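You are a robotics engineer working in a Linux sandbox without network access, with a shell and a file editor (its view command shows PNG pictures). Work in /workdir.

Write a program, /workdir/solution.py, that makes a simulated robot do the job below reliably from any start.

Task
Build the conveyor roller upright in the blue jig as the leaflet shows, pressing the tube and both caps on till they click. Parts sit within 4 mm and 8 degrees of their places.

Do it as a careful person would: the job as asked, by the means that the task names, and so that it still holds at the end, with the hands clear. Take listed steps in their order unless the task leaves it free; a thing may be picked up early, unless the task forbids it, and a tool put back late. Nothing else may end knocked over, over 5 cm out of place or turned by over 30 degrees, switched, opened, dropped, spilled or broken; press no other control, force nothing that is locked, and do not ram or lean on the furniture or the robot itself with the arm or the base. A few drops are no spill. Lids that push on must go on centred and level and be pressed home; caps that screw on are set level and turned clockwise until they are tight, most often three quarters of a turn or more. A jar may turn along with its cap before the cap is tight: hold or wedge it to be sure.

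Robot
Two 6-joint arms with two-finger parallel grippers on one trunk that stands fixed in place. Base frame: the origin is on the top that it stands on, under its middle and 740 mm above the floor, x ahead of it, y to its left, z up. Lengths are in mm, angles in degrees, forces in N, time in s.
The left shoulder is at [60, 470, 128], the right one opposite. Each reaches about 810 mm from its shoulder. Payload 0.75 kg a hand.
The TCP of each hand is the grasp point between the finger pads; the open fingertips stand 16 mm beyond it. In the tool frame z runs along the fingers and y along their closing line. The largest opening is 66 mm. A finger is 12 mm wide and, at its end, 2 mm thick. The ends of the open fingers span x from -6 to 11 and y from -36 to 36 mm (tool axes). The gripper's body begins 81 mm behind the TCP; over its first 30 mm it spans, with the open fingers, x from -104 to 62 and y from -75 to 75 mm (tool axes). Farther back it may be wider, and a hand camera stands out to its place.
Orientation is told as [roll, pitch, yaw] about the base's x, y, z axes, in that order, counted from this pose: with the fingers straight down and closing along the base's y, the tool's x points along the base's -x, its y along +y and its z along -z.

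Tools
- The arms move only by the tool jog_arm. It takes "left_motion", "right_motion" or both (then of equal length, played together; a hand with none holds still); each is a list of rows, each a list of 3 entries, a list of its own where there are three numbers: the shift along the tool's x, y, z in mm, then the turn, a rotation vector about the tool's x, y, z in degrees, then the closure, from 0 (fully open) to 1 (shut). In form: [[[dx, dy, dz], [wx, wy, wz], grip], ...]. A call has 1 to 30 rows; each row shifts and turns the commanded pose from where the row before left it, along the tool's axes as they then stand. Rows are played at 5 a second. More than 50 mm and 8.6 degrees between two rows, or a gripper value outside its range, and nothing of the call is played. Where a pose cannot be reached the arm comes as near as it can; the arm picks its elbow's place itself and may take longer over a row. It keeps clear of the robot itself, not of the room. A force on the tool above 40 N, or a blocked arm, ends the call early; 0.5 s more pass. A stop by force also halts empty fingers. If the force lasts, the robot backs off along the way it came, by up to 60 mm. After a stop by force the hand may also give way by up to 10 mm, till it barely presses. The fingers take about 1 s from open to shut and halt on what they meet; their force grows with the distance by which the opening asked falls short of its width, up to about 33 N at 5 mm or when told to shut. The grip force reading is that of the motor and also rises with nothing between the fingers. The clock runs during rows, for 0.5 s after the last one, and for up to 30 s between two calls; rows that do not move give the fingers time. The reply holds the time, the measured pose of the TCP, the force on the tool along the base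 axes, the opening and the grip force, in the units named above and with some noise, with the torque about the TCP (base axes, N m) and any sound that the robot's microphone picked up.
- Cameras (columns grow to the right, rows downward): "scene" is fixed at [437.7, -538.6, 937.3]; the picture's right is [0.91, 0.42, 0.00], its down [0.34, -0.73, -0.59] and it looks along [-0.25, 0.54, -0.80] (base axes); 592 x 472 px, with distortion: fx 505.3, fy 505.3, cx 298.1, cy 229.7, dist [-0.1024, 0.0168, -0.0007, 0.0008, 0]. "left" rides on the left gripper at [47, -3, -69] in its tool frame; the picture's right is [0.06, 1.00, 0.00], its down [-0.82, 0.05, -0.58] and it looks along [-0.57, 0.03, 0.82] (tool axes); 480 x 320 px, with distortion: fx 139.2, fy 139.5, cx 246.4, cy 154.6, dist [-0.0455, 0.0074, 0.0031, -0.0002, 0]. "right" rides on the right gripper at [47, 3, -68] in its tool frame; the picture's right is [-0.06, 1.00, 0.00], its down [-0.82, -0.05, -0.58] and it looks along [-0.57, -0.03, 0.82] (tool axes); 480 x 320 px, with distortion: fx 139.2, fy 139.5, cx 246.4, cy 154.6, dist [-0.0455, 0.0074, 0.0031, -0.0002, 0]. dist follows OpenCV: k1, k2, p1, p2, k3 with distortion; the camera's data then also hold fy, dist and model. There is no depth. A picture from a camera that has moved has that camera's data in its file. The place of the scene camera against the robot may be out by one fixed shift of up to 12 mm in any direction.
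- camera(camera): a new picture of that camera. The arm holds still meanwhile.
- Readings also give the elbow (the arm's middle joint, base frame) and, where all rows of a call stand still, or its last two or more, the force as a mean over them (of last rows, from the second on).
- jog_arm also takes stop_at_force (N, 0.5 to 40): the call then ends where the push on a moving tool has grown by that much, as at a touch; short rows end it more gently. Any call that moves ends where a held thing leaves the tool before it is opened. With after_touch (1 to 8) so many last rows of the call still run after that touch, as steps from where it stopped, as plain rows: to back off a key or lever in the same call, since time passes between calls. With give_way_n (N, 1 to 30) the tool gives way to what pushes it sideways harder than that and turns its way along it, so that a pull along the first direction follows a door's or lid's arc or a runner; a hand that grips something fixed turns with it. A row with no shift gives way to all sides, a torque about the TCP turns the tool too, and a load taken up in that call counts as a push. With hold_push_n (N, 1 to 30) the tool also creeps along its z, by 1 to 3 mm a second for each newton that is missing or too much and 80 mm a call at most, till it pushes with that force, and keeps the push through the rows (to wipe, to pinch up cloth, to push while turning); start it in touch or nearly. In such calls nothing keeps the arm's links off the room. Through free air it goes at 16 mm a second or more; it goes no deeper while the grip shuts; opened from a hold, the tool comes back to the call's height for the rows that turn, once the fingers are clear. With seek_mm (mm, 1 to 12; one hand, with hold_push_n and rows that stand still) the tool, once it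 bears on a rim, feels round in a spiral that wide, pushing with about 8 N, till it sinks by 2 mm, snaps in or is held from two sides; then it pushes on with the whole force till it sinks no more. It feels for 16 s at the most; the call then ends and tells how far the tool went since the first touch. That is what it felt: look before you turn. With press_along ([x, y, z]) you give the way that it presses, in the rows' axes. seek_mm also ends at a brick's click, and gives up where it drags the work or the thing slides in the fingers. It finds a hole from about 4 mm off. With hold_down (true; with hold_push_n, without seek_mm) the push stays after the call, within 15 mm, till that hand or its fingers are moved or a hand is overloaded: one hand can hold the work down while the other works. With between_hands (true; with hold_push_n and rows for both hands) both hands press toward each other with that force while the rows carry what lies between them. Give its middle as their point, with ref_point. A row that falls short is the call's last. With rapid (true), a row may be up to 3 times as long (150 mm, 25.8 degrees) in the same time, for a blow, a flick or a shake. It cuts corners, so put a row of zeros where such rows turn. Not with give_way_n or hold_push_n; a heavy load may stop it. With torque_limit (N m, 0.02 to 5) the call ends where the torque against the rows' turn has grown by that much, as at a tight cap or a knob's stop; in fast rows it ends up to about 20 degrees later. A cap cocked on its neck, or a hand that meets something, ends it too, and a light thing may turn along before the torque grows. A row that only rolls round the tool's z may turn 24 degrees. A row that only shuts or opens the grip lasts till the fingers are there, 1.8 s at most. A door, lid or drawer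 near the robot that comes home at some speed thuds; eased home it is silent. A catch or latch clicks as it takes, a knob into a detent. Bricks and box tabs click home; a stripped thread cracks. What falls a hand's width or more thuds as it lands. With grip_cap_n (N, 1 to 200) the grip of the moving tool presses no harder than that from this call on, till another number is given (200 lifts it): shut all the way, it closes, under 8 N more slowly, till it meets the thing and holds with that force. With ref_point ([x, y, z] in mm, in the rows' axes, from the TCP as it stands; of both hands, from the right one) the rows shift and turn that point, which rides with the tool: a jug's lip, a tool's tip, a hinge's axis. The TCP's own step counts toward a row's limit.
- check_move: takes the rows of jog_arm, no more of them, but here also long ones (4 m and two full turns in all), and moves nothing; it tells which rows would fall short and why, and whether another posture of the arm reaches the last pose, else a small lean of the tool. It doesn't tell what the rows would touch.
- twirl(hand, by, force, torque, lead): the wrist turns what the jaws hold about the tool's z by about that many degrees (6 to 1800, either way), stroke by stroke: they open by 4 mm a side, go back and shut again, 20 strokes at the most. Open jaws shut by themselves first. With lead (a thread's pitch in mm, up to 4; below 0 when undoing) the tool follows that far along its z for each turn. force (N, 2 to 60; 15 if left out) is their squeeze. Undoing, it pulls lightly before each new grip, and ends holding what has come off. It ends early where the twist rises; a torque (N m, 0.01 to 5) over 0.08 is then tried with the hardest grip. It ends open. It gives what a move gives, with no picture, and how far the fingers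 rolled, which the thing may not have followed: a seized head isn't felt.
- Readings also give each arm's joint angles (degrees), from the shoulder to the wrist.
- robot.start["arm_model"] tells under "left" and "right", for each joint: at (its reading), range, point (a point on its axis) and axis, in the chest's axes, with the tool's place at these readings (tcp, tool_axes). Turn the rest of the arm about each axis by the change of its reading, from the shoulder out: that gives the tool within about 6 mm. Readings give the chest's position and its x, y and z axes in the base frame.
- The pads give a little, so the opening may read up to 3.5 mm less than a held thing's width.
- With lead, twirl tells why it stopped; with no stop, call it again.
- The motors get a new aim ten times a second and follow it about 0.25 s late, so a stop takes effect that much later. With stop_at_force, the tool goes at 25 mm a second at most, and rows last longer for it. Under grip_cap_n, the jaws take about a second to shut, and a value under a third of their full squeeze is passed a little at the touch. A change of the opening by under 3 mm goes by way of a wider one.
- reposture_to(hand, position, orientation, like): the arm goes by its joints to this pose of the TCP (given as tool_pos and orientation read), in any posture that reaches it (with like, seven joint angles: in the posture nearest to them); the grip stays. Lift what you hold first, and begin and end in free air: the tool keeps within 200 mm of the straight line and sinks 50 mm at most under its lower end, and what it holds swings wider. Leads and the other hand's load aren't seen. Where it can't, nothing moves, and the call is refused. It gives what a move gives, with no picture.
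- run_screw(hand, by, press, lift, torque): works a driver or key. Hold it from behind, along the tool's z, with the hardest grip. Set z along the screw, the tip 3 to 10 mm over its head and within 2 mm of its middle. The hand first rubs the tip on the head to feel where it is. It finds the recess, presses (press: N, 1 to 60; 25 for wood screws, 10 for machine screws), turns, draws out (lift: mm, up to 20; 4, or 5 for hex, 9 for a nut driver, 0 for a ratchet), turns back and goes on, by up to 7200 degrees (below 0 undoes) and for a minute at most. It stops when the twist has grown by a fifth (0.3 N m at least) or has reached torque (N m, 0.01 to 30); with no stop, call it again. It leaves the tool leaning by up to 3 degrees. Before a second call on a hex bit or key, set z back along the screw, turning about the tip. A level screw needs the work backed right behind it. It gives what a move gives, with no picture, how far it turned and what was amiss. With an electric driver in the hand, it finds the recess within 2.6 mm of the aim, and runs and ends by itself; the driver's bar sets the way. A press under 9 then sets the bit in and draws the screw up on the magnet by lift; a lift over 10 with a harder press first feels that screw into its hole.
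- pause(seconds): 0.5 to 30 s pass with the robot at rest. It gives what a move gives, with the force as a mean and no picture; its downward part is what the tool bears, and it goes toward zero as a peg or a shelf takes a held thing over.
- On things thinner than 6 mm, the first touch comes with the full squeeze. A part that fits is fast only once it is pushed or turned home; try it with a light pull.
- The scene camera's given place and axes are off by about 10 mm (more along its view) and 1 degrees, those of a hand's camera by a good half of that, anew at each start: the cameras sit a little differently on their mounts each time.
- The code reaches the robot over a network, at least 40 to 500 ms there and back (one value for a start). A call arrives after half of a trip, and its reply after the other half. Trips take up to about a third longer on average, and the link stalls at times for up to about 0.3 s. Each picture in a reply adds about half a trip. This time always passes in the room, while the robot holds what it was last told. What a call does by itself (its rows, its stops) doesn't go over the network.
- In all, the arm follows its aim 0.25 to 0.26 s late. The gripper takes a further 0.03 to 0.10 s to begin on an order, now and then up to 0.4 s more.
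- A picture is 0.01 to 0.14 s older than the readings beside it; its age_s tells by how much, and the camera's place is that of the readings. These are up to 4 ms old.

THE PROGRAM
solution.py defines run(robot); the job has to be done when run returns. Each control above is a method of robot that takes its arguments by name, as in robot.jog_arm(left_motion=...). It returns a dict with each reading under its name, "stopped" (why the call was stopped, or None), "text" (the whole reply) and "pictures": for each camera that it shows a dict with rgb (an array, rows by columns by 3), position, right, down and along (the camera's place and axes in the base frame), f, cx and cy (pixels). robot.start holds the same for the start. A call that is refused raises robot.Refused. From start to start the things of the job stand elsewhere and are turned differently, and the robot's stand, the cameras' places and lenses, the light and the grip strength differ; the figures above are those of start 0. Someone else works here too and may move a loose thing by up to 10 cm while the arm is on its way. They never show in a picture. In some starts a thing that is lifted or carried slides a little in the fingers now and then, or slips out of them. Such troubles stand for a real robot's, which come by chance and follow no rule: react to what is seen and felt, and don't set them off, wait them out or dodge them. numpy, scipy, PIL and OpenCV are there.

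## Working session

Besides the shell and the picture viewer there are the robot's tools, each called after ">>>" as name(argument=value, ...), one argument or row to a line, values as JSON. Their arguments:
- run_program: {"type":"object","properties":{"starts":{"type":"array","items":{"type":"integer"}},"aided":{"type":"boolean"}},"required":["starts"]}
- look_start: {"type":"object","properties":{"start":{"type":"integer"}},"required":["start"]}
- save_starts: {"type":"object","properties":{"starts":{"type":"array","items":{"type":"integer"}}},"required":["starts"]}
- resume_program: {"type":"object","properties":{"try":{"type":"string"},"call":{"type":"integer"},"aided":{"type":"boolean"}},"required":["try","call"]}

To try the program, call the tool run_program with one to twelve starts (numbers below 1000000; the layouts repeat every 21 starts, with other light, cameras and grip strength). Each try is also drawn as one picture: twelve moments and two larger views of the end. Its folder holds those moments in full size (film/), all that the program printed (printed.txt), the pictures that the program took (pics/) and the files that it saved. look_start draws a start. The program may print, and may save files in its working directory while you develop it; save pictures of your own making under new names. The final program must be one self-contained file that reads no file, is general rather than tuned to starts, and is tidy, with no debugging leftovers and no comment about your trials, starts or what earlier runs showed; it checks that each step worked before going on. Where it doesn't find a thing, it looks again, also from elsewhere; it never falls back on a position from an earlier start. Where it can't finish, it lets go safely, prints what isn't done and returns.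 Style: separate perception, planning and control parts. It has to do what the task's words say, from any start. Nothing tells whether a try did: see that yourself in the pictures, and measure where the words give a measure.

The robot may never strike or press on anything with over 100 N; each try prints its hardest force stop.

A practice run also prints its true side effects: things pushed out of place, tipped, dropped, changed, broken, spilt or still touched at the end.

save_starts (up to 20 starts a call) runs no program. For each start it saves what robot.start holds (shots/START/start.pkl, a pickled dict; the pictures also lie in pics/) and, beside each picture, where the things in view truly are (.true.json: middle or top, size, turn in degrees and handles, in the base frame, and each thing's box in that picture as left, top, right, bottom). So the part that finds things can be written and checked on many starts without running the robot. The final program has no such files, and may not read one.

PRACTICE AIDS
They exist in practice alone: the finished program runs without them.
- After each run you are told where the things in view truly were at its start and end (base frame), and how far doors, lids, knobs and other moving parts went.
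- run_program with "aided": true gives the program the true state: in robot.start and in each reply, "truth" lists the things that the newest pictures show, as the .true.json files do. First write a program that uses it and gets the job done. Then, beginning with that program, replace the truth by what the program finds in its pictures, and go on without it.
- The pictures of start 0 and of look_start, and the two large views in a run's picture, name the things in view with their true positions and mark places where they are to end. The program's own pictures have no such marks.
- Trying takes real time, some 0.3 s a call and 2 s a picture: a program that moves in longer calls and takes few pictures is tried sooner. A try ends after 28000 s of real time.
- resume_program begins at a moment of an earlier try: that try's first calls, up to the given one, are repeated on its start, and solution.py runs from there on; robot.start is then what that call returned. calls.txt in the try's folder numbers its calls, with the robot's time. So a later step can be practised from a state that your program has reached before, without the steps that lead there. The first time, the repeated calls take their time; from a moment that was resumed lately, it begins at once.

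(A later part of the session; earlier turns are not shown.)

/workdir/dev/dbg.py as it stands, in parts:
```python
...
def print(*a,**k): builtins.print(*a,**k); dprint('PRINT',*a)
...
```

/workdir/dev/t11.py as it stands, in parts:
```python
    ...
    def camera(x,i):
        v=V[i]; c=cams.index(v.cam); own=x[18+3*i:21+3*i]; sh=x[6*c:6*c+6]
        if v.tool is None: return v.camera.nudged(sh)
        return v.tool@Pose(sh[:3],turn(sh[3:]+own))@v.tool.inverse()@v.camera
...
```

View /tmp/m.png

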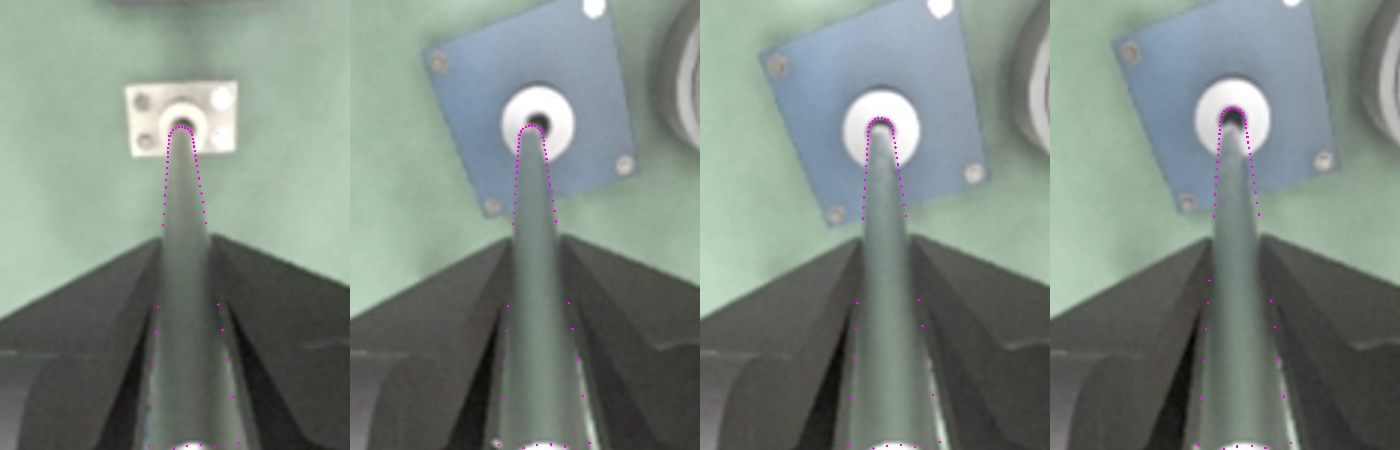

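```bash
cd /workdir/runs; grep -H "heard [a-zA-Z\[]" 0{08,09,10,11,12,13}_*/debug.txt | grep -v "heard None" | sed 's/.*heard //' | sort | uniq -c; echo; for d in 013_start2 013_start6 013_start8 013_start12; do echo "=== $d"; grep -n -E "heard [^N]|^== |PRINT" $d/debug.txt | cut -c1-170; done
```

```text
      3 pop
      1 pop, thud
     37 snap
      2 snap, pop

=== 013_start2
19:== fetch spindle left real 59 truth ([488.0, 375.0, 104.0], 0)
46:== deliver spindle left real 107 truth ([488.0, 375.0, 148.0], 1)
82:== inspect spindle left real 163 truth ([237.0, 202.0, 110.0], 0)
84:== fetch pulley left real 164 truth ([185.0, 75.0, 23.0], 0)
103:== deliver pulley left real 192 truth ([186.0, 74.0, 69.0], 0)
141:== inspect pulley left real 252 truth ([237.0, 202.0, 65.0], 0)
143:== fetch tube left real 254 truth ([150.0, -49.0, 50.0], 0)
165:== deliver tube left real 286 truth ([150.0, -48.0, 93.0], 1)
210:   !! jog_arm call 174 t 275.9 stopped None heard snap
217:== inspect tube left real 355 truth ([237.0, 202.0, 124.0], 0)
219:== fetch yellow cap left real 358 truth ([69.0, 237.0, 14.0], 0)
237:== deliver yellow cap left real 381 truth ([70.0, 238.0, 59.0], 0)
275:   !! jog_arm call 225 t 352.6 stopped None heard snap
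277:   !! jog_arm call 226 t 353.8 stopped None heard pop
283:== inspect yellow cap left real 465 truth ([237.0, 202.0, 174.0], 0)
285:PRINT The yellow cap isn't home; pressing it again.
304:== inspect yellow cap left real 499 truth ([237.0, 202.0, 174.0], 0)
306:PRINT The yellow cap isn't home; pressing it again.
325:== inspect yellow cap left real 533 truth ([238.0, 202.0, 174.0], 0)
327:PRINT The yellow cap isn't home; pressing it again.
346:== inspect yellow cap left real 564 truth ([238.0, 201.0, 174.0], 0)
348:== fetch red cap left real 567 truth ([137.0, 185.0, 10.0], 0)
367:== deliver red cap left real 590 truth ([137.0, 185.0, 56.0], 0)
378:PRINT Trying again: the camera doesn't show what was expected.
381:== deliver red cap left real 615 truth ([248.0, 180.0, 240.0], 3)
411:   !! jog_arm call 330 t 510.5 stopped None heard snap
418:== inspect red cap left real 669 truth ([238.0, 201.0, 201.0], 0)
420:PRINT The roller is built.
=== 013_start6
19:== fetch spindle left real 62 truth ([488.0, 375.0, 104.0], 0)
48:== deliver spindle left real 100 truth ([489.0, 375.0, 150.0], 0)
93:== inspect spindle left real 183 truth ([237.0, 201.0, 110.0], 0)
95:== fetch pulley left real 185 truth ([250.0, 319.0, 23.0], 0)
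106:PRINT Trying again: the camera doesn't show what was expected.
110:== fetch pulley left real 201 truth ([316.0, 318.0, 23.0], 0)
115:== fetch pulley left real 209 truth ([316.0, 318.0, 23.0], 0)
135:== deliver pulley left real 231 truth ([317.0, 319.0, 61.0], 0)
175:== inspect pulley left real 288 truth ([237.0, 202.0, 65.0], 0)
177:== fetch tube left real 289 truth ([106.0, 121.0, 50.0], 0)
199:== deliver tube left real 315 truth ([108.0, 121.0, 95.0], 1)
245:   !! jog_arm call 197 t 264.0 stopped None heard snap
253:== inspect tube left real 370 truth ([237.0, 202.0, 124.0], 0)
256:== fetch yellow cap left real 372 truth ([50.0, -103.0, 14.0], 0)
279:== deliver yellow cap left real 401 truth ([50.0, -104.0, 66.0], 1)
285:PRINT Trying again: the camera doesn't show what was expected.
288:== deliver yellow cap left real 414 truth ([258.0, 169.0, 251.0], 4)
325:   !! jog_arm call 256 t 337.1 stopped None heard snap
327:   !! jog_arm call 257 t 338.0 stopped None heard pop
333:== inspect yellow cap left real 475 truth ([237.0, 202.0, 174.0], 0)
335:PRINT The yellow cap isn't home; pressing it again.
356:== inspect yellow cap left real 507 truth ([237.0, 202.0, 174.0], 0)
358:PRINT The yellow cap isn't home; pressing it again.
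377:== inspect yellow cap left real 533 truth ([237.0, 202.0, 174.0], 0)
379:PRINT The yellow cap isn't home; pressing it again.
399:== inspect yellow cap left real 562 truth ([237.0, 201.0, 174.0], 0)
401:== fetch red cap left real 564 truth ([367.0, 216.0, 10.0], 0)
427:== deliver red cap left real 589 truth ([371.0, 217.0, 57.0], 1)
451:   !! jog_arm call 353 t 454.4 stopped stopped in row 3 (left hand): it sank and bears again, or is held from two sides; the commanded pose is now the measured one he
458:== inspect red cap left real 663 truth ([237.0, 201.0, 201.0], 0)
460:PRINT The roller is built.
=== 013_start8
19:== fetch spindle left real 53 truth ([70.0, -310.0, 104.0], 0)
51:== deliver spindle right real 97 truth ([69.0, -310.0, 149.0], 0)
88:PRINT Trying again: the spindle doesn't go on.
91:== deliver spindle right real 193 truth ([119.0, -6.0, 277.0], 3)
121:== inspect spindle right real 249 truth ([124.0, -10.0, 110.0], 1)
123:== fetch pulley right real 251 truth ([159.0, -162.0, 23.0], 0)
143:== deliver pulley right real 280 truth ([157.0, -163.0, 68.0], 0)
182:== inspect pulley right real 332 truth ([125.0, -10.0, 65.0], 0)
184:== fetch tube right real 334 truth ([247.0, 108.0, 50.0], 0)
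207:== deliver tube left real 363 truth ([247.0, 109.0, 94.0], 0)
255:   !! jog_arm call 208 t 312.6 stopped None heard snap
262:== inspect tube left real 429 truth ([126.0, -10.0, 124.0], 0)
264:== fetch yellow cap left real 431 truth ([43.0, 154.0, 14.0], 0)
282:== deliver yellow cap left real 455 truth ([44.0, 154.0, 60.0], 0)
319:   !! jog_arm call 258 t 371.3 stopped None heard snap, pop
328:== inspect yellow cap left real 524 truth ([125.0, -10.0, 174.0], 0)
330:PRINT The yellow cap isn't home; pressing it again.
349:== inspect yellow cap left real 554 truth ([124.0, -10.0, 174.0], 0)
351:PRINT The yellow cap isn't home; pressing it again.
371:== inspect yellow cap left real 581 truth ([125.0, -9.0, 175.0], 0)
373:PRINT The yellow cap isn't home; pressing it again.
393:== inspect yellow cap left real 609 truth ([126.0, -9.0, 174.0], 0)
395:== fetch red cap left real 611 truth ([120.0, -248.0, 10.0], 0)
417:== deliver red cap right real 638 truth ([119.0, -248.0, 55.0], 1)
447:   !! jog_arm call 362 t 492.8 stopped None heard snap
454:== inspect red cap right real 689 truth ([126.0, -9.0, 201.0], 1)
456:PRINT The roller is built.
=== 013_start12
19:== fetch spindle left real 53 truth ([488.0, 445.0, 104.0], 0)
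50:== deliver spindle left real 97 truth ([487.0, 445.0, 138.0], 0)
86:PRINT Trying again: the spindle doesn't go on.
89:== deliver spindle left real 182 truth ([241.0, 271.0, 320.0], 3)
121:== inspect spindle left real 216 truth ([237.0, 272.0, 110.0], 0)
123:== fetch pulley left real 218 truth ([495.0, 346.0, 23.0], 0)
134:PRINT Trying again: the camera doesn't show what was expected.
138:== fetch pulley left real 237 truth ([437.0, 406.0, 23.0], 0)
143:== fetch pulley left real 245 truth ([437.0, 406.0, 23.0], 0)
162:== deliver pulley left real 269 truth ([438.0, 407.0, 69.0], 0)
201:== inspect pulley left real 318 truth ([237.0, 272.0, 65.0], 0)
203:== fetch tube left real 319 truth ([170.0, -54.0, 50.0], 0)
227:== deliver tube left real 343 truth ([170.0, -54.0, 85.0], 0)
272:   !! jog_arm call 220 t 294.9 stopped None heard snap
279:== inspect tube left real 407 truth ([237.0, 273.0, 124.0], 0)
281:== fetch yellow cap left real 409 truth ([104.0, 212.0, 14.0], 0)
299:== deliver yellow cap left real 435 truth ([105.0, 213.0, 59.0], 1)
337:   !! jog_arm call 271 t 349.7 stopped None heard snap, pop
346:== inspect yellow cap left real 497 truth ([238.0, 273.0, 174.0], 0)
348:PRINT The yellow cap isn't home; pressing it again.
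368:== inspect yellow cap left real 527 truth ([238.0, 272.0, 174.0], 0)
370:PRINT The yellow cap isn't home; pressing it again.
390:== inspect yellow cap left real 554 truth ([238.0, 272.0, 174.0], 0)
392:PRINT The yellow cap isn't home; pressing it again.
413:== inspect yellow cap left real 579 truth ([238.0, 272.0, 174.0], 0)
415:== fetch red cap left real 581 truth ([295.0, 171.0, 10.0], 0)
434:== deliver red cap left real 600 truth ([297.0, 171.0, 56.0], 1)
461:   !! jog_arm call 368 t 451.6 stopped None heard snap
468:== inspect red cap left real 634 truth ([238.0, 272.0, 201.0], 0)
470:PRINT The roller is built.grep: 008_*/debug.txt: No such file or directory
```

```bash
cd /workdir/runs; for d in 013_start2 013_start8 013_start12 013_start6; do echo "=== $d"; n=$(grep -n "pop" $d/debug.txt | head -1 | cut -d: -f1); sed -n "$((n-12)),$((n+8))p" $d/debug.txt | cut -c1-200; done
```

```text
=== 013_start2
  pic40 target True d [-0.1 -0.   0.2] yaw -0.0 dskew [-0.1  0.1  0. ] own [-0.  0.  0.  0.  0.  0. -0.  0.  0.] sup [ 67   0 100  95] [53  0 19 47] skew [-0.2 -0.3  3. ] base [237.8 204.4  -1.8]
      lower t342.6 c217 p [239.3 202.4 221.5] err [-0.1 -0.1  0.8] [-0.  -0.1  0.2] F [ 0.9 -3.6  2.7] w 33.8 foot [238.  204.2 182.9]
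      lower t343.7 c218 p [239.5 203.3 215.8] err [ 0.1  0.8 -1. ] [-0.1  0.2  0.3] F [ 1.6 -3.5  3.4] w 33.8 foot [238.  205.1 177.3]
      lower t345.0 c219 p [238.4 202.2 211.3] err [-1.  -0.3 -1.7] [ 0.1  0.  -0.2] F [ 0.8 -0.6  3.9] w 33.8 foot [237.  204.2 172.8]
      lower t346.3 c220 p [239.3 202.8 209. ] err [-0.1  0.3 -1.2] [0.1 0.  0.1] F [ 1.8 -5.2  3.2] w 33.8 foot [237.9 204.8 170.5]
      lower t347.5 c221 p [239.3 202.4 207.7] err [-0.1 -0.1  0.3] [-0.   0.1  0.1] F [ 2.7 -4.1  3.4] w 33.8 foot [237.9 204.3 169.2]
      lower t348.8 c222 p [239.3 202.8 203.8] err [-0.1  0.3 -0.8] [-0.   0.1  0.1] F [ 2.1 -3.   2.7] w 33.8 foot [237.9 204.7 165.3]
      lower t350.0 c223 p [238.9 202.6 200.8] err [-0.5  0.1 -1. ] [-0.1  0.   0.1] F [ 1.2 -3.3  2.8] w 33.8 foot [237.5 204.4 162.2]
 - push_home ([237.0, 202.0, 176.0], 1)
      push_home t351.2 c224 p [239.4 202.4 200.1] err [ 0.5 -0.2  1.3] [-0.2 -0.1  0. ] F [ 2.7 -4.8 10. ] w 33.8 foot [238.1 204.1 161.5]
   !! jog_arm call 225 t 352.6 stopped None heard snap
      push_home t352.6 c225 p [239.4 201.9 199. ] err [ 0.5 -0.7  2.2] [-0.4 -0.3  0.1] F [-0.2 -0.3 16.6] w 33.8 foot [238.2 203.4 160.4]
   !! jog_arm call 226 t 353.8 stopped None heard pop
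      push_home t353.8 c226 p [239.3 201.9 198.9] err [ 0.4 -0.7  4.1] [-0.4 -0.3  0.1] F [-0.1 -1.  18.8] w 33.8 foot [238.1 203.4 160.3]
 - let_go ([237.0, 202.0, 174.0], 0)
      relax t355.1 c227 p [239.3 201.9 198.9] err [0. 0. 0.] [0. 0. 0.] F [-0.7  1.4 -1.5] w 33.8 foot [238.1 203.4 160.3]
   grip 66.0 -> 66.0 0.0
      rise t358.5 c229 p [240.  203.9 244.5] err [0.7 2.1 1.5] [-0.2 -0.1 -0. ] F [-2.6  3.4 -5.4] w 66.0
== inspect yellow cap left real 465 truth ([237.0, 202.0, 174.0], 0)
  pic41 target True d [ 0.1 -0.1  0.9] yaw -0.0 dskew [ 0.  -0.1  0. ] own [ 0.1  0.   0.1  0.   0.  -0.   0.1  0.  -0.1 -0.1  0.  -0.1] sup [ 62  70 100  85  85] [ 54  55  19  14 198] skew [-0.2 -0.3
PRINT The yellow cap isn't home; pressing it again.
=== 013_start8
  pic44 load True (array([ 0. ,  0. ,  0.1, -0.3,  0.1, -0. ]), 73, 193) H [ 0.7  0.7 34.8] slant -0.6 truth ([126.0, -10.0, 199.0], 1)
  pic44 target True d [-0.3 -1.3  0.6] yaw 0.0 dskew [ 0.2 -0.1 -0. ] own [-0.1  0.  -0.   0.  -0.  -0.  -0.1  0.  -0. ] sup [77  0 95 96] [53  0 20 50] skew [ 1.9 -3.7  4. ] base [127.8  -1.2   1.4]
      lower t362.9 c249 p [128.8  -1.5 216.6] err [-0.5 -0.3 -3.4] [0. 0. 0.] F [  3.2 -11.    2.9] w 34.7 foot [127.9  -1.9 181.8]
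      lower t363.8 c250 p [128.9  -1.5 216.5] err [-0.4 -0.3  0.3] [0. 0. 0.] F [ 0.  -5.3  0. ] w 34.7 foot [128.   -1.9 181.7]
      lower t364.8 c251 p [129.7  -1.2 215.6] err [ 0.4 -0.   2.2] [-0.4 -0.   0. ] F [  0.8 -12.1   4.2] w 34.7 foot [128.8  -1.8 180.8]
      lower t365.7 c252 p [129.1  -1.3 208.8] err [-0.2 -0.1 -1.6] [0.1 0.  0.1] F [-0.3  0.2  1.9] w 34.7 foot [128.1  -1.6 174. ]
      lower t366.6 c253 p [129.3  -1.5 208.2] err [ 0.  -0.3  0.9] [0.  0.1 0.1] F [  2.2 -10.4   1.9] w 34.7 foot [128.3  -1.9 173.4]
      lower t367.5 c254 p [129.3  -1.5 206.7] err [ 0.  -0.3  2.4] [-0.3 -0.1  0.1] F [  2.1 -12.2   4.2] w 34.7 foot [128.4  -2.1 171.9]
      lower t368.5 c255 p [128.6  -1.3 201.3] err [-0.7 -0.1  0.1] [-0.1  0.1  0.1] F [ 0.7 -3.   2.9] w 34.7 foot [127.6  -1.8 166.5]
 - push_home ([126.0, -10.0, 177.0], 1)
      push_home t369.4 c256 p [128.8  -1.1 199.8] err [0.2 0.2 0.5] [-0.1 -0.   0. ] F [ 1.5 -6.2  2.5] w 34.7 foot [127.8  -1.6 165. ]
      push_home t370.3 c257 p [128.8  -1.4 199.3] err [ 0.2 -0.1  2. ] [-0.3 -0.1  0. ] F [ 0.9 -3.9  7.2] w 34.7 foot [127.9  -2.  164.5]
   !! jog_arm call 258 t 371.3 stopped None heard snap, pop
      push_home t371.3 c258 p [128.6  -1.3 198.2] err [0.  0.  2.9] [-0.2  0.   0.1] F [ 0.5 -5.5 17. ] w 34.7 foot [127.6  -1.9 163.4]
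      push_home t372.2 c259 p [128.6  -1.1 198.2] err [0.  0.2 4.9] [-0.3 -0.   0.1] F [ 1.4 -4.9 17.4] w 34.7 foot [127.6  -1.7 163.4]
      push_home t373.1 c260 p [128.5  -0.8 198.3] err [-0.1  0.5  7. ] [-0.6 -0.   0.1] F [ 1.  -3.5 21. ] w 34.7 foot [127.5  -1.6 163.5]
      push_home t374.0 c261 p [128.2  -0.8 198.5] err [-0.4  0.5  9.2] [-0.8 -0.1  0.2] F [ 0.7 -4.1 22.7] w 34.9 foot [127.3  -1.8 163.7]
 - let_go ([125.0, -10.0, 174.0], 1)
      relax t374.9 c262 p [128.1  -0.5 198.7] err [-0.1  0.3  0.2] [-0.   0.1 -0. ] F [-1.2  4.  -6.2] w 34.7 foot [127.1  -1.5 163.9]
   grip 66.0 -> 65.7 0.1
      rise t377.8 c264 p [127.9  -2.1 243.1] err [-0.6 -0.8  0.1] [-0.2  0.   0.1] F [-2.1 11.2 -5.9] w 65.7
=== 013_start12
  pic47 load True (array([-0. , -0. ,  0.1,  0.1,  0.1,  0. ]), 78, 197) H [-0.   0.2 34.8] slant -1.1 truth ([237.0, 272.0, 199.0], 1)
  pic47 target True d [-0.5  0.1 -0.4] yaw 0.0 dskew [-0.1 -0.   0.1] own [0. 0. 0. 0. 0. 0. 0. 0. 0.] sup [72  0  0 80] [48  0  0 36] skew [-4.7  1.2  1. ] base [231.4 269.3  -1.6]
      lower t341.8 c262 p [231.6 267.9 216.7] err [-0.2 -0.8 -0.4] [-0.  -0.  -0.2] F [ 2.5 -2.6  3.1] w 34.9 foot [231.1 268.2 181.9]
      lower t342.7 c263 p [231.1 268.1 213.4] err [-0.7 -0.6  0.1] [-0. -0.  0.] F [ 2.6 -2.6  3.7] w 34.9 foot [230.6 268.4 178.6]
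      lower t343.6 c264 p [231.3 269.2 210.1] err [-0.5  0.5 -0.3] [0. 0. 0.] F [ 0.4 -1.1  4.1] w 34.9 foot [230.8 269.6 175.3]
      lower t344.4 c265 p [231.5 269.1 206.4] err [-0.3  0.4 -0.9] [0. 0. 0.] F [ 1.2 -1.2  4.4] w 34.9 foot [231.  269.5 171.6]
      lower t345.3 c266 p [231.8 268.5 203.3] err [-0.  -0.2 -1. ] [0. 0. 0.] F [-0.6 -1.4  3.7] w 34.9 foot [231.3 268.9 168.5]
      lower t346.2 c267 p [231.5 268.9 201.1] err [-0.3  0.2 -0.2] [0.1 0.1 0. ] F [ 2.7 -3.4  3.6] w 34.9 foot [230.9 269.3 166.3]
      lower t347.1 c268 p [231.4 269.2 198.6] err [-0.4  0.5  0.4] [0. 0. 0.] F [ 2.2 -3.8  3.8] w 34.9 foot [230.9 269.6 163.8]
 - push_home ([237.0, 274.0, 176.0], 2)
      push_home t348.0 c269 p [232.  268.7 197.7] err [ 0.6 -0.5  1.1] [-0.1 -0.1 -0.1] F [ 4.8 -4.4  8.4] w 34.9 foot [231.5 269.  162.9]
      push_home t348.8 c270 p [231.9 268.5 197.3] err [ 0.5 -0.7  2.7] [-0.4 -0.3 -0. ] F [ 4.2 -3.5 13.8] w 34.9 foot [231.5 268.6 162.5]
   !! jog_arm call 271 t 349.7 stopped None heard snap, pop
      push_home t349.7 c271 p [231.9 268.1 196.4] err [ 0.5 -1.1  3.8] [-0.4 -0.6 -0.1] F [-0.8 -0.1 19.1] w 34.9 foot [231.7 268.2 161.6]
      push_home t350.6 c272 p [232.3 268.2 196.4] err [ 0.9 -1.   5.8] [-0.7 -0.4 -0. ] F [ 0.1 -2.2 23.6] w 35.0 foot [232.  268.1 161.6]
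      push_home t351.5 c273 p [232.4 267.6 196.1] err [ 1.  -1.6  7.5] [-0.8 -0.5  0.1] F [ 1.3 -0.6 25.7] w 35.0 foot [232.2 267.5 161.3]
      push_home t352.3 c274 p [232.8 267.4 195.8] err [ 1.4 -1.8  9.2] [-0.9 -0.8  0.1] F [ 1.7 -0.3 32.6] w 34.9 foot [232.7 267.2 161. ]
 - let_go ([239.0, 272.0, 174.0], 1)
      relax t353.2 c275 p [232.7 267.5 196. ] err [-0.1  0.1  0.2] [ 0.1 -0.1  0. ] F [-2.3  2.1 -2.6] w 34.9 foot [232.7 267.4 161.2]
   grip 66.0 -> 66.0 0.0
      rise t356.2 c277 p [231.8 268.4 241.5] err [-0.8  0.8 -1.5] [-0.   0.1  0.3] F [-1.   0.2 -5.5] w 66.0
=== 013_start6
  pic45 target True d [-1.   0.2 -1. ] yaw 0.1 dskew [-0.3  0.4  0.2] own [ 0.1  0.1  0.  -0.3 -0.2 -0.   0.1  0.1  0. ] sup [ 60   0 100  86] [53  0 31 44] skew [-2.5 -3.4 -2.2] base [230.8 204.3  -2
      lower t329.9 c248 p [234.1 204.2 218.1] err [-0.1 -0.1  0.5] [-0.1  0.   0.1] F [ 5.4 -5.1  3.2] w 34.3 foot [231.2 204.  182.4]
      lower t330.8 c249 p [233.8 204.8 213. ] err [-0.4  0.5 -0.6] [ 0.  -0.1  0.1] F [ 2.  -2.1  3.7] w 34.3 foot [230.9 204.6 177.3]
      lower t331.7 c250 p [233.8 204.3 210.5] err [-0.4  0.   0.4] [ 0.2  0.1 -0.3] F [-0.7  1.3  3.1] w 34.3 foot [230.8 204.3 174.8]
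      lower t332.6 c251 p [234.7 204.1 206.8] err [ 0.5 -0.2 -0.4] [ 0.  -0.   0.1] F [ 3.2 -4.1  2.2] w 34.3 foot [231.8 203.9 171.1]
      lower t333.5 c252 p [234.3 204.  205.1] err [ 0.1 -0.3  0.8] [ 0.  -0.1 -0. ] F [ 3.7 -2.5  3.2] w 34.3 foot [231.4 203.8 169.4]
      lower t334.4 c253 p [234.2 204.4 201.5] err [0.  0.1 0.1] [ 0.  -0.  -0.1] F [ 2.1 -4.2  3.6] w 34.3 foot [231.3 204.2 165.8]
      lower t335.3 c254 p [234.8 204.1 199.2] err [ 0.6 -0.2  0.7] [-0.1 -0.2 -0. ] F [ 1.9 -3.5  7.2] w 34.3 foot [232.  203.9 163.5]
 - push_home ([237.0, 202.0, 176.0], 2)
      push_home t336.2 c255 p [234.9 203.9 199.1] err [ 0.1 -0.2  1.9] [-0.1  0.   0. ] F [ 2.2 -3.   7.5] w 34.3 foot [232.1 203.6 163.4]
   !! jog_arm call 256 t 337.1 stopped None heard snap
      push_home t337.1 c256 p [234.8 204.1 197.2] err [0. 0. 2.] [-0.1 -0.2  0. ] F [ 1.8 -1.6 14.2] w 34.2 foot [232.1 203.8 161.5]
   !! jog_arm call 257 t 338.0 stopped None heard pop
      push_home t338.0 c257 p [234.8 203.7 196.9] err [ 0.  -0.4  3.7] [-0.2 -0.2 -0.1] F [ 1.8 -2.4 18.4] w 34.3 foot [232.1 203.3 161.2]
 - let_go ([237.0, 202.0, 174.0], 0)
      relax t338.9 c258 p [234.8 203.9 197. ] err [0.  0.2 0.1] [0. 0. 0.] F [ 0.6 -0.5  1.4] w 34.3 foot [232.1 203.5 161.3]
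   grip 66.0 -> 66.0 0.0
      rise t341.9 c260 p [234.7 203.9 242.2] err [ 0.3  0.2 -0.8] [ 0.  -0.   0.1] F [-1.3  3.2 -4.7] w 66.0
== inspect yellow cap left real 475 truth ([237.0, 202.0, 174.0], 0)
  pic46 target True d [-0.  -0.2  1.3] yaw 0.1 dskew [0.  0.1 0. ] own [ 0.1  0.1  0.1 -0.  -0.1 -0.   0.   0.1 -0.1  0.1 -0.1  2.5] sup [63 69 97 76 78] [ 52  55  35  17 202] skew [-2.5 -3.3 -2.2] ba
PRINT The yellow cap isn't home; pressing it again.
```

```bash
cd /workdir/runs; ls 013_start2 | grep -v ov_ ; sed -n 222,232p 013_start2/calls.txt | cut -c1-200; grep -n -E "heard [^N]" 013_start3/debug.txt 013_start9/debug.txt| cut -c1-150; cat ../dev/e5.py | head -40
```

```text
calls.txt
debug.txt
film
film.png
log.pkl
pics
printed.txt
solution.py
222 348.8 s jog_arm
223 350.0 s jog_arm
224 351.2 s jog_arm
225 352.6 s jog_arm
226 353.8 s jog_arm
227 355.1 s jog_arm
228 356.9 s jog_arm
229 358.5 s jog_arm
230 359.8 s reposture_to
231 360.2 s camera
232 362.7 s jog_arm
013_start3/debug.txt:214:   !! jog_arm call 178 t 201.7 stopped None heard snap
013_start3/debug.txt:279:   !! jog_arm call 228 t 252.5 stopped None heard snap
013_start3/debug.txt:338:   !! jog_arm call 275 t 303.9 stopped None heard snap
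013_start9/debug.txt:215:   !! jog_arm call 179 t 195.6 stopped None heard snap
013_start9/debug.txt:282:   !! jog_arm call 232 t 248.4 stopped None heard snap
013_start9/debug.txt:344:   !! jog_arm call 282 t 302.3 stopped None heard snap
def run(robot):
    arms=[Arm(robot,s) for s in ('left','right')]
    LOG.append(('start','all',robot.start,robot.start))
    def stance(a,bearing,radius,z,lean=0):
        return Pose(np.r_[a.kin.shoulder[:2]+radius*vec(np.cos(np.radians(bearing)),np.sin(np.radians(bearing))),z],hand_axes(bearing,lean))
    for a in arms:
        p=a.pose; up=Pose(np.r_[p.p[:2],330],p.R)
        while a.kin.margin(up)<0 and up.p[2]>p.p[2]: up=up.shifted(-10*UP)
        g=stance(a,0,290,330); a.move([up,stance(a,a.kin.bearing(p.p),290,330),g],speed=30); show(a,'park',g)
    pic(arms[0],'scene','parked')
    for a,s in zip(arms,(-1,1)):
        pic(a,tag='0')
        for b in (40,80):
            g=stance(a,s*b,290,330); a.move([g],speed=30); show(a,'survey',g); pic(a,tag=str(b))
        g=stance(a,s*40,290,330); g2=stance(a,0,290,330); a.move([g,g2],speed=30); show(a,'park',g2)
    dump()
    a=arms[0]
    if abs(robot.start['left_tool_pos'][0]-397)<2:
        for k in range(3):
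            a.play([a.sent.nudged(vec(5,5,-8,1,1,0))]); show(a,'nudged',a.sent)
            p=a.reply['left_tool_pos']; o=a.reply['left_orientation']; g=a.pose
            a.reply=robot.reposture_to(hand='left',position=p,orientation=o,like=a.reply['left_joint angles']); a.sent=g; show(a,'repost',g); print(a.reply['text'][-300:])
            a.play([],rest=3); show(a,'rest',g)
        for x in (140,100,80,60,40,20,0):
          for z in (30,130,200):
            g=Pose([x,0,z],hand_axes(a.kin.bearing(vec(x,0,0)))); v=Pose([200,100,260],hand_axes(-70)); rows=[]; last=a.sent
            for q in (v,Pose([x,0,260],g.R),g):
                st=last.inverse()@q; rows.append([st.p.tolist(),rotvec(st.R).tolist(),0.0]); last=q
            r=robot.check_move(left_motion=rows); print(x,z,{k:v for k,v in r.items() if k not in('truth','pictures','text')})
```

```bash
cd /workdir; cat > solution.py <<'EOF'
def run(robot):
    def show(tag, r):
        t = robot.camera(camera="scene").get("truth") or []
        print(tag, r["left_tool_pos"], r["left_contact_force"], r.get("heard"), r.get("stopped"),
              [(x["name"].split()[0], x["centre"], x["tilt"]) for x in t if x["name"].split()[0] in ("steel", "black", "roller", "yellow")])
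    def step(dz, n=1):
        return robot.jog_arm(left_motion=[[[0, 0, dz], [0, 0, 0], 1.0]] * n)
    show("start", step(0, 2))
    for k in range(5):
        show("up", step(-3))
    for k in range(8):
        r = step(2.5); show("down", r)
        if r.get("heard"): print(r["text"][-500:])
    for k in range(6):
        show("up", step(-3))
EOF
```

```text
(no output)
```

>>> resume_program(
  try="013_start2",
  call=227,
  aided=true,
)

```text
start 2: the program ran to its end; ended at 395 s after 40 calls; force stops 0; side effects: roller bearing is still touched; picture: runs/014_start2/film.png
truly, at the start (base frame, mm): steel spindle middle [488.0, 375.0, 104.0], turned -135.0 degrees; black drive pulley middle [185.0, 75.0, 23.0], turned -127.0 degrees; roller tube middle [150.0, -49.0, 50.0], turned 97.0 degrees; yellow bearing cap middle [69.0, 237.0, 14.0], turned -40.0 degrees; red spindle cap middle [137.0, 185.0, 10.0], turned 6.0 degrees; leaflet middle [441.0, 64.0, 133.0], turned -148.0 degrees
truly, at the end (base frame, mm): steel spindle middle [237.0, 202.0, 110.0], turned 178.0 degrees; black drive pulley middle [237.0, 202.0, 65.0], turned -76.0 degrees; roller tube middle [237.0, 203.0, 133.0], turned 127.0 degrees; yellow bearing cap middle [237.0, 203.0, 184.0], turned -14.0 degrees; red spindle cap middle [137.0, 185.0, 10.0], turned 6.0 degrees; leaflet middle [441.0, 64.0, 133.0], turned -148.0 degrees
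02.0, 135.0], 0), ('yellow', [238.0, 202.0, 185.0], 0)]
down [239.8, 202.2, 207.8] [1.9, -2.9, 0.1] None None [('steel', [237.0, 202.0, 110.0], 0), ('black', [237.0, 202.0, 65.0], 0), ('roller', [237.0, 202.0, 133.0], 0), ('yellow', [238.0, 202.0, 183.0], 0)]
down [239.9, 202.1, 206.2] [2.0, -2.4, 0.6] None None [('steel', [237.0, 202.0, 110.0], 0), ('black', [237.0, 202.0, 65.0], 0), ('roller', [237.0, 202.0, 130.0], 0), ('yellow', [238.0, 202.0, 180.0], 0)]
down [240.0, 201.7, 204.0] [2.2, -2.1, -0.6] None None [('steel', [237.0, 202.0, 110.0], 0), ('black', [237.0, 202.0, 65.0], 0), ('roller', [238.0, 201.0, 129.0], 0), ('yellow', [238.0, 201.0, 179.0], 0)]
down [240.0, 202.2, 200.7] [2.7, -2.7, 0.2] None None [('steel', [237.0, 202.0, 110.0], 0), ('black', [237.0, 201.0, 65.0], 0), ('roller', [237.0, 202.0, 126.0], 0), ('yellow', [238.0, 202.0, 176.0], 0)]
down [239.9, 201.8, 200.0] [0.7, -2.4, 4.9] None None [('steel', [237.0, 201.0, 110.0], 0), ('black', [237.0, 201.0, 65.0], 0), ('roller', [238.0, 201.0, 125.0], 0), ('yellow', [238.0, 201.0, 175.0], 0)]
down [240.0, 201.5, 199.1] [1.8, -4.0, 10.9] None None [('steel', [237.0, 201.0, 110.0], 0), ('black', [237.0, 201.0, 65.0], 0), ('roller', [238.0, 201.0, 124.0], 0), ('yellow', [238.0, 201.0, 174.0], 0)]
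up [239.9, 201.5, 199.1] [0.5, -0.3, 1.2] None None [('steel', [237.0, 201.0, 110.0], 0), ('black', [237.0, 201.0, 65.0], 0), ('roller', [238.0, 201.0, 124.0], 0), ('yellow', [238.0, 201.0, 174.0], 0)]
up [239.6, 202.3, 199.1] [-1.4, 1.5, -5.3] None None [('steel', [237.0, 202.0, 110.0], 0), ('black', [237.0, 201.0, 65.0], 0), ('roller', [237.0, 202.0, 124.0], 0), ('yellow', [238.0, 202.0, 174.0], 0)]
up [239.2, 202.9, 200.6] [-2.7, 3.8, -8.4] None None [('steel', [237.0, 202.0, 110.0], 0), ('black', [237.0, 202.0, 65.0], 0), ('roller', [237.0, 203.0, 126.0], 1), ('yellow', [237.0, 203.0, 176.0], 1)]
up [239.0, 203.3, 201.8] [-3.1, 2.8, -8.7] None None [('steel', [237.0, 202.0, 110.0], 0), ('black', [236.0, 202.0, 65.0], 0), ('roller', [236.0, 203.0, 128.0], 1), ('yellow', [237.0, 203.0, 178.0], 1)]
up [239.1, 203.1, 206.0] [-2.7, 4.2, -8.8] None None [('steel', [237.0, 202.0, 110.0], 0), ('black', [236.0, 202.0, 65.0], 0), ('roller', [237.0, 203.0, 131.0], 1), ('yellow', [237.0, 203.0, 182.0], 1)]
up [239.1, 203.2, 208.0] [-2.0, 3.4, -10.2] None None [('steel', [237.0, 202.0, 110.0], 0), ('black', [237.0, 202.0, 65.0], 1), ('roller', [236.0, 203.0, 133.0], 1), ('yellow', [237.0, 203.0, 183.0], 1)]
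```

```bash
cd /workdir/runs; sed -n 272,285p 013_start9/debug.txt | cut -c1-200; sed -n 283,288p 013_start9/debug.txt | cut -c1-200; grep "== " 013_start9/debug.txt; cat 014_start2/printed.txt | cut -c1-260 | head -8
```

```text
      lower t241.1 c223 p [232.1 195.8 217.3] err [ 0.6 -0.5 -0.2] [ 0.1 -0.1 -0.1] F [ 4.1 -4.7  1.5] w 34.6 foot [230.7 198.1 182.1]
      lower t241.9 c224 p [231.  197.2 214.4] err [-0.5  0.9 -0.1] [-0.3 -0.2  0.1] F [ 3.7 -5.   2.4] w 34.6 foot [229.7 199.3 179.2]
      lower t242.7 c225 p [231.8 196.1 213.3] err [ 0.3 -0.2  1.9] [-0.4 -0.3  0.2] F [0.4 1.8 0.8] w 34.6 foot [230.5 198.1 178.1]
      lower t243.5 c226 p [230.8 196.6 208.4] err [-0.7  0.3 -0.1] [-0.1 -0.2  0.2] F [ 2.  -0.6  3.1] w 34.6 foot [229.5 198.8 173.2]
      lower t244.3 c227 p [231.  196.1 205.7] err [-0.5 -0.2  0.2] [-0.2 -0.1  0.2] F [ 0.4 -0.2  2.6] w 34.6 foot [229.6 198.3 170.5]
      lower t245.1 c228 p [231.4 197.2 202.3] err [-0.1  0.9 -0.2] [-0.1 -0.1  0.2] F [ 1.9 -1.2  2.6] w 34.6 foot [230.  199.4 167.1]
      lower t245.9 c229 p [231.3 196.9 200. ] err [-0.2  0.6  0.5] [-0.1 -0.2  0.2] F [ 0.6 -1.2  2.3] w 34.6 foot [230.  199.1 164.8]
 - push_home ([237.0, 202.0, 177.0], 1)
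      push_home t246.7 c230 p [231.2 197.1 198.8] err [-0.1  0.2  0.8] [ 0.1 -0.   0. ] F [ 3.  -3.9  2.9] w 34.6 foot [229.9 199.4 163.6]
      push_home t247.5 c231 p [231.6 196.7 198.5] err [ 0.3 -0.2  2.5] [-0.2 -0.2  0.1] F [ 2.6 -2.7  9.6] w 34.6 foot [230.4 198.8 163.3]
   !! jog_arm call 232 t 248.4 stopped None heard snap
      push_home t248.4 c232 p [231.7 196.3 197.4] err [ 0.4 -0.6  3.4] [-0.4 -0.5  0.1] F [ 1.1 -0.3 13.7] w 34.6 foot [230.7 198.2 162.2]
      push_home t249.2 c233 p [232.3 195.4 197.2] err [ 1.  -1.5  5.2] [-0.7 -0.6  0.1] F [ 0.9 -0.5 16.2] w 34.6 foot [231.4 197.2 162. ]
 - let_go ([238.0, 200.0, 174.0], 1)
      push_home t248.4 c232 p [231.7 196.3 197.4] err [ 0.4 -0.6  3.4] [-0.4 -0.5  0.1] F [ 1.1 -0.3 13.7] w 34.6 foot [230.7 198.2 162.2]
      push_home t249.2 c233 p [232.3 195.4 197.2] err [ 1.  -1.5  5.2] [-0.7 -0.6  0.1] F [ 0.9 -0.5 16.2] w 34.6 foot [231.4 197.2 162. ]
 - let_go ([238.0, 200.0, 174.0], 1)
      relax t250.0 c234 p [232.4 195.2 197.4] err [ 0.1 -0.2  0.2] [-0.  -0.1  0. ] F [-0.7  0.6 -2. ] w 34.5 foot [231.5 196.9 162.2]
   grip 66.0 -> 65.5 0.2
      rise t252.8 c236 p [235.1 194.4 242.9] err [ 2.9 -0.5 -0.1] [-0.1  0.2  0.3] F [-2.4  1.3 -3.9] w 65.5
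== fetch spindle left real 60 truth ([488.0, 375.0, 104.0], 0)
== deliver spindle left real 97 truth ([489.0, 375.0, 150.0], 0)
== inspect spindle left real 144 truth ([237.0, 202.0, 110.0], 0)
== fetch pulley left real 146 truth ([374.0, 260.0, 23.0], 0)
== deliver pulley left real 174 truth ([376.0, 261.0, 68.0], 0)
== inspect pulley left real 220 truth ([237.0, 202.0, 65.0], 0)
== fetch tube left real 222 truth ([163.0, 81.0, 50.0], 0)
== deliver tube left real 245 truth ([163.0, 80.0, 96.0], 1)
== inspect tube left real 308 truth ([237.0, 201.0, 124.0], 0)
== fetch yellow cap left real 310 truth ([24.0, 151.0, 14.0], 0)
== deliver yellow cap left real 333 truth ([25.0, 150.0, 62.0], 1)
== inspect yellow cap left real 380 truth ([237.0, 201.0, 174.0], 0)
== fetch red cap left real 382 truth ([526.0, 150.0, 10.0], 0)
== deliver red cap left real 411 truth ([526.0, 149.0, 49.0], 1)
== inspect red cap left real 456 truth ([237.0, 201.0, 201.0], 0)
start [239.5, 201.9, 198.9] [-1.1, 1.2, -2.7] None None [('steel', [237.0, 201.0, 110.0], 0), ('black', [237.0, 202.0, 65.0], 0), ('roller', [237.0, 202.0, 124.0], 0), ('yellow', [238.0, 202.0, 174.0], 0)]
up [239.1, 202.9, 199.2] [-3.0, 1.7, -7.5] None None [('steel', [237.0, 202.0, 110.0], 0), ('black', [237.0, 202.0, 65.0], 0), ('roller', [237.0, 203.0, 124.0], 0), ('yellow', [237.0, 203.0, 174.0], 0)]
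up [239.1, 203.1, 201.2] [-2.2, 3.4, -8.9] None None [('steel', [237.0, 202.0, 110.0], 0), ('black', [237.0, 202.0, 65.0], 0), ('roller', [237.0, 203.0, 126.0], 0), ('yellow', [237.0, 203.0, 176.0], 0)]
up [239.1, 203.3, 204.3] [-2.8, 3.5, -8.0] None None [('steel', [237.0, 202.0, 110.0], 0), ('black', [237.0, 202.0, 65.0], 0), ('roller', [237.0, 203.0, 130.0], 1), ('yellow', [237.0, 203.0, 180.0], 1)]
up [239.3, 202.8, 207.6] [-2.4, 3.7, -7.8] None None [('steel', [237.0, 202.0, 110.0], 0), ('black', [237.0, 202.0, 65.0], 0), ('roller', [237.0, 203.0, 133.0], 1), ('yellow', [237.0, 203.0, 183.0], 1)]
up [239.1, 203.1, 209.6] [-2.6, 3.9, -8.9] None None [('steel', [237.0, 202.0, 110.0], 0), ('black', [237.0, 202.0, 65.0], 0), ('roller', [237.0, 203.0, 135.0], 1), ('yellow', [237.0, 203.0, 185.0], 1)]
down [239.1, 203.0, 210.4] [0.0, 0.1, -2.7] None None [('steel', [237.0, 202.0, 110.0], 0), ('black', [237.0, 202.0, 65.0], 0), ('roller', [237.0, 203.0, 136.0], 1), ('yellow', [237.0, 203.0, 186.0], 1)]
down [240.2, 202.1, 210.4] [1.9, -1.6, 0.2] None None [('steel', [237.0, 202.0, 110.0], 0), ('black', [237.0, 202.0, 65.0], 0), ('roller', [237.0, 202.0, 135.0], 0), ('yellow', [238.0, 202.0, 185.0], 0)]
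```

>>> resume_program(
  try="013_start9",
  call=234,
  aided=true,
)

```text
start 9: the program ran to its end; ended at 269 s after 40 calls; force stops 0; side effects: roller bearing is still touched; picture: runs/015_start9/film.png
truly, at the start (base frame, mm): steel spindle middle [488.0, 375.0, 104.0], turned -135.0 degrees; black drive pulley middle [374.0, 260.0, 23.0], turned 62.0 degrees; roller tube middle [163.0, 81.0, 50.0], turned 4.0 degrees; yellow bearing cap middle [24.0, 151.0, 14.0], turned -26.0 degrees; red spindle cap middle [526.0, 150.0, 10.0], turned -95.0 degrees; leaflet middle [320.0, -63.0, 133.0], turned -130.0 degrees
truly, at the end (base frame, mm): steel spindle middle [237.0, 202.0, 110.0], turned 178.0 degrees; black drive pulley middle [237.0, 202.0, 72.0], turned 36.0 degrees; roller tube middle [237.0, 202.0, 131.0], turned 20.0 degrees; yellow bearing cap middle [237.0, 202.0, 181.0], turned -22.0 degrees; red spindle cap middle [526.0, 150.0, 10.0], turned -95.0 degrees; leaflet middle [320.0, -63.0, 133.0], turned -130.0 degrees
.0, 133.0], 1), ('yellow', [239.0, 201.0, 183.0], 0)]
down [233.0, 196.3, 204.3] [2.9, -2.5, -0.8] None None [('steel', [238.0, 201.0, 110.0], 1), ('black', [238.0, 201.0, 72.0], 0), ('roller', [238.0, 201.0, 131.0], 0), ('yellow', [239.0, 201.0, 181.0], 0)]
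down [232.9, 196.6, 201.9] [2.3, -3.8, -1.9] None None [('steel', [238.0, 202.0, 110.0], 0), ('black', [238.0, 201.0, 70.0], 0), ('roller', [238.0, 201.0, 129.0], 0), ('yellow', [239.0, 201.0, 179.0], 0)]
down [233.1, 196.6, 201.2] [1.6, -2.6, -2.3] None None [('steel', [238.0, 201.0, 110.0], 1), ('black', [238.0, 201.0, 69.0], 1), ('roller', [238.0, 201.0, 128.0], 1), ('yellow', [239.0, 201.0, 178.0], 0)]
down [233.0, 196.6, 198.8] [1.9, -2.3, -1.5] None None [('steel', [238.0, 201.0, 110.0], 1), ('black', [238.0, 201.0, 66.0], 0), ('roller', [238.0, 201.0, 125.0], 0), ('yellow', [239.0, 201.0, 175.0], 0)]
down [232.9, 195.9, 197.7] [2.7, -2.8, 5.6] None None [('steel', [238.0, 201.0, 110.0], 1), ('black', [238.0, 201.0, 65.0], 1), ('roller', [238.0, 201.0, 124.0], 1), ('yellow', [239.0, 200.0, 174.0], 1)]
down [234.0, 194.6, 197.5] [3.1, -2.1, 9.9] None None [('steel', [238.0, 200.0, 110.0], 1), ('black', [238.0, 201.0, 65.0], 1), ('roller', [239.0, 200.0, 124.0], 1), ('yellow', [239.0, 199.0, 175.0], 1)]
up [233.7, 194.4, 197.5] [1.9, -0.1, -0.1] None None [('steel', [238.0, 200.0, 110.0], 1), ('black', [238.0, 201.0, 65.0], 1), ('roller', [239.0, 200.0, 124.0], 1), ('yellow', [239.0, 199.0, 175.0], 1)]
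up [232.7, 195.4, 197.7] [0.4, -0.1, -4.6] None None [('steel', [238.0, 201.0, 110.0], 1), ('black', [238.0, 201.0, 65.0], 1), ('roller', [238.0, 200.0, 124.0], 1), ('yellow', [239.0, 200.0, 174.0], 1)]
up [231.6, 197.0, 197.6] [-1.6, 2.5, -8.7] None None [('steel', [237.0, 202.0, 110.0], 0), ('black', [237.0, 202.0, 65.0], 0), ('roller', [237.0, 202.0, 124.0], 0), ('yellow', [237.0, 202.0, 174.0], 0)]
up [231.5, 196.9, 200.5] [-1.4, 3.1, -8.5] None None [('steel', [237.0, 202.0, 110.0], 0), ('black', [237.0, 202.0, 68.0], 0), ('roller', [237.0, 202.0, 127.0], 0), ('yellow', [237.0, 201.0, 177.0], 0)]
up [231.1, 197.2, 202.0] [-0.7, 1.3, -9.3] None None [('steel', [237.0, 202.0, 110.0], 0), ('black', [237.0, 202.0, 70.0], 0), ('roller', [237.0, 202.0, 129.0], 0), ('yellow', [237.0, 202.0, 179.0], 0)]
up [231.3, 197.0, 204.6] [-2.7, 1.3, -8.3] None None [('steel', [237.0, 202.0, 110.0], 0), ('black', [237.0, 202.0, 72.0], 0), ('roller', [237.0, 202.0, 131.0], 0), ('yellow', [237.0, 202.0, 181.0], 0)]
```

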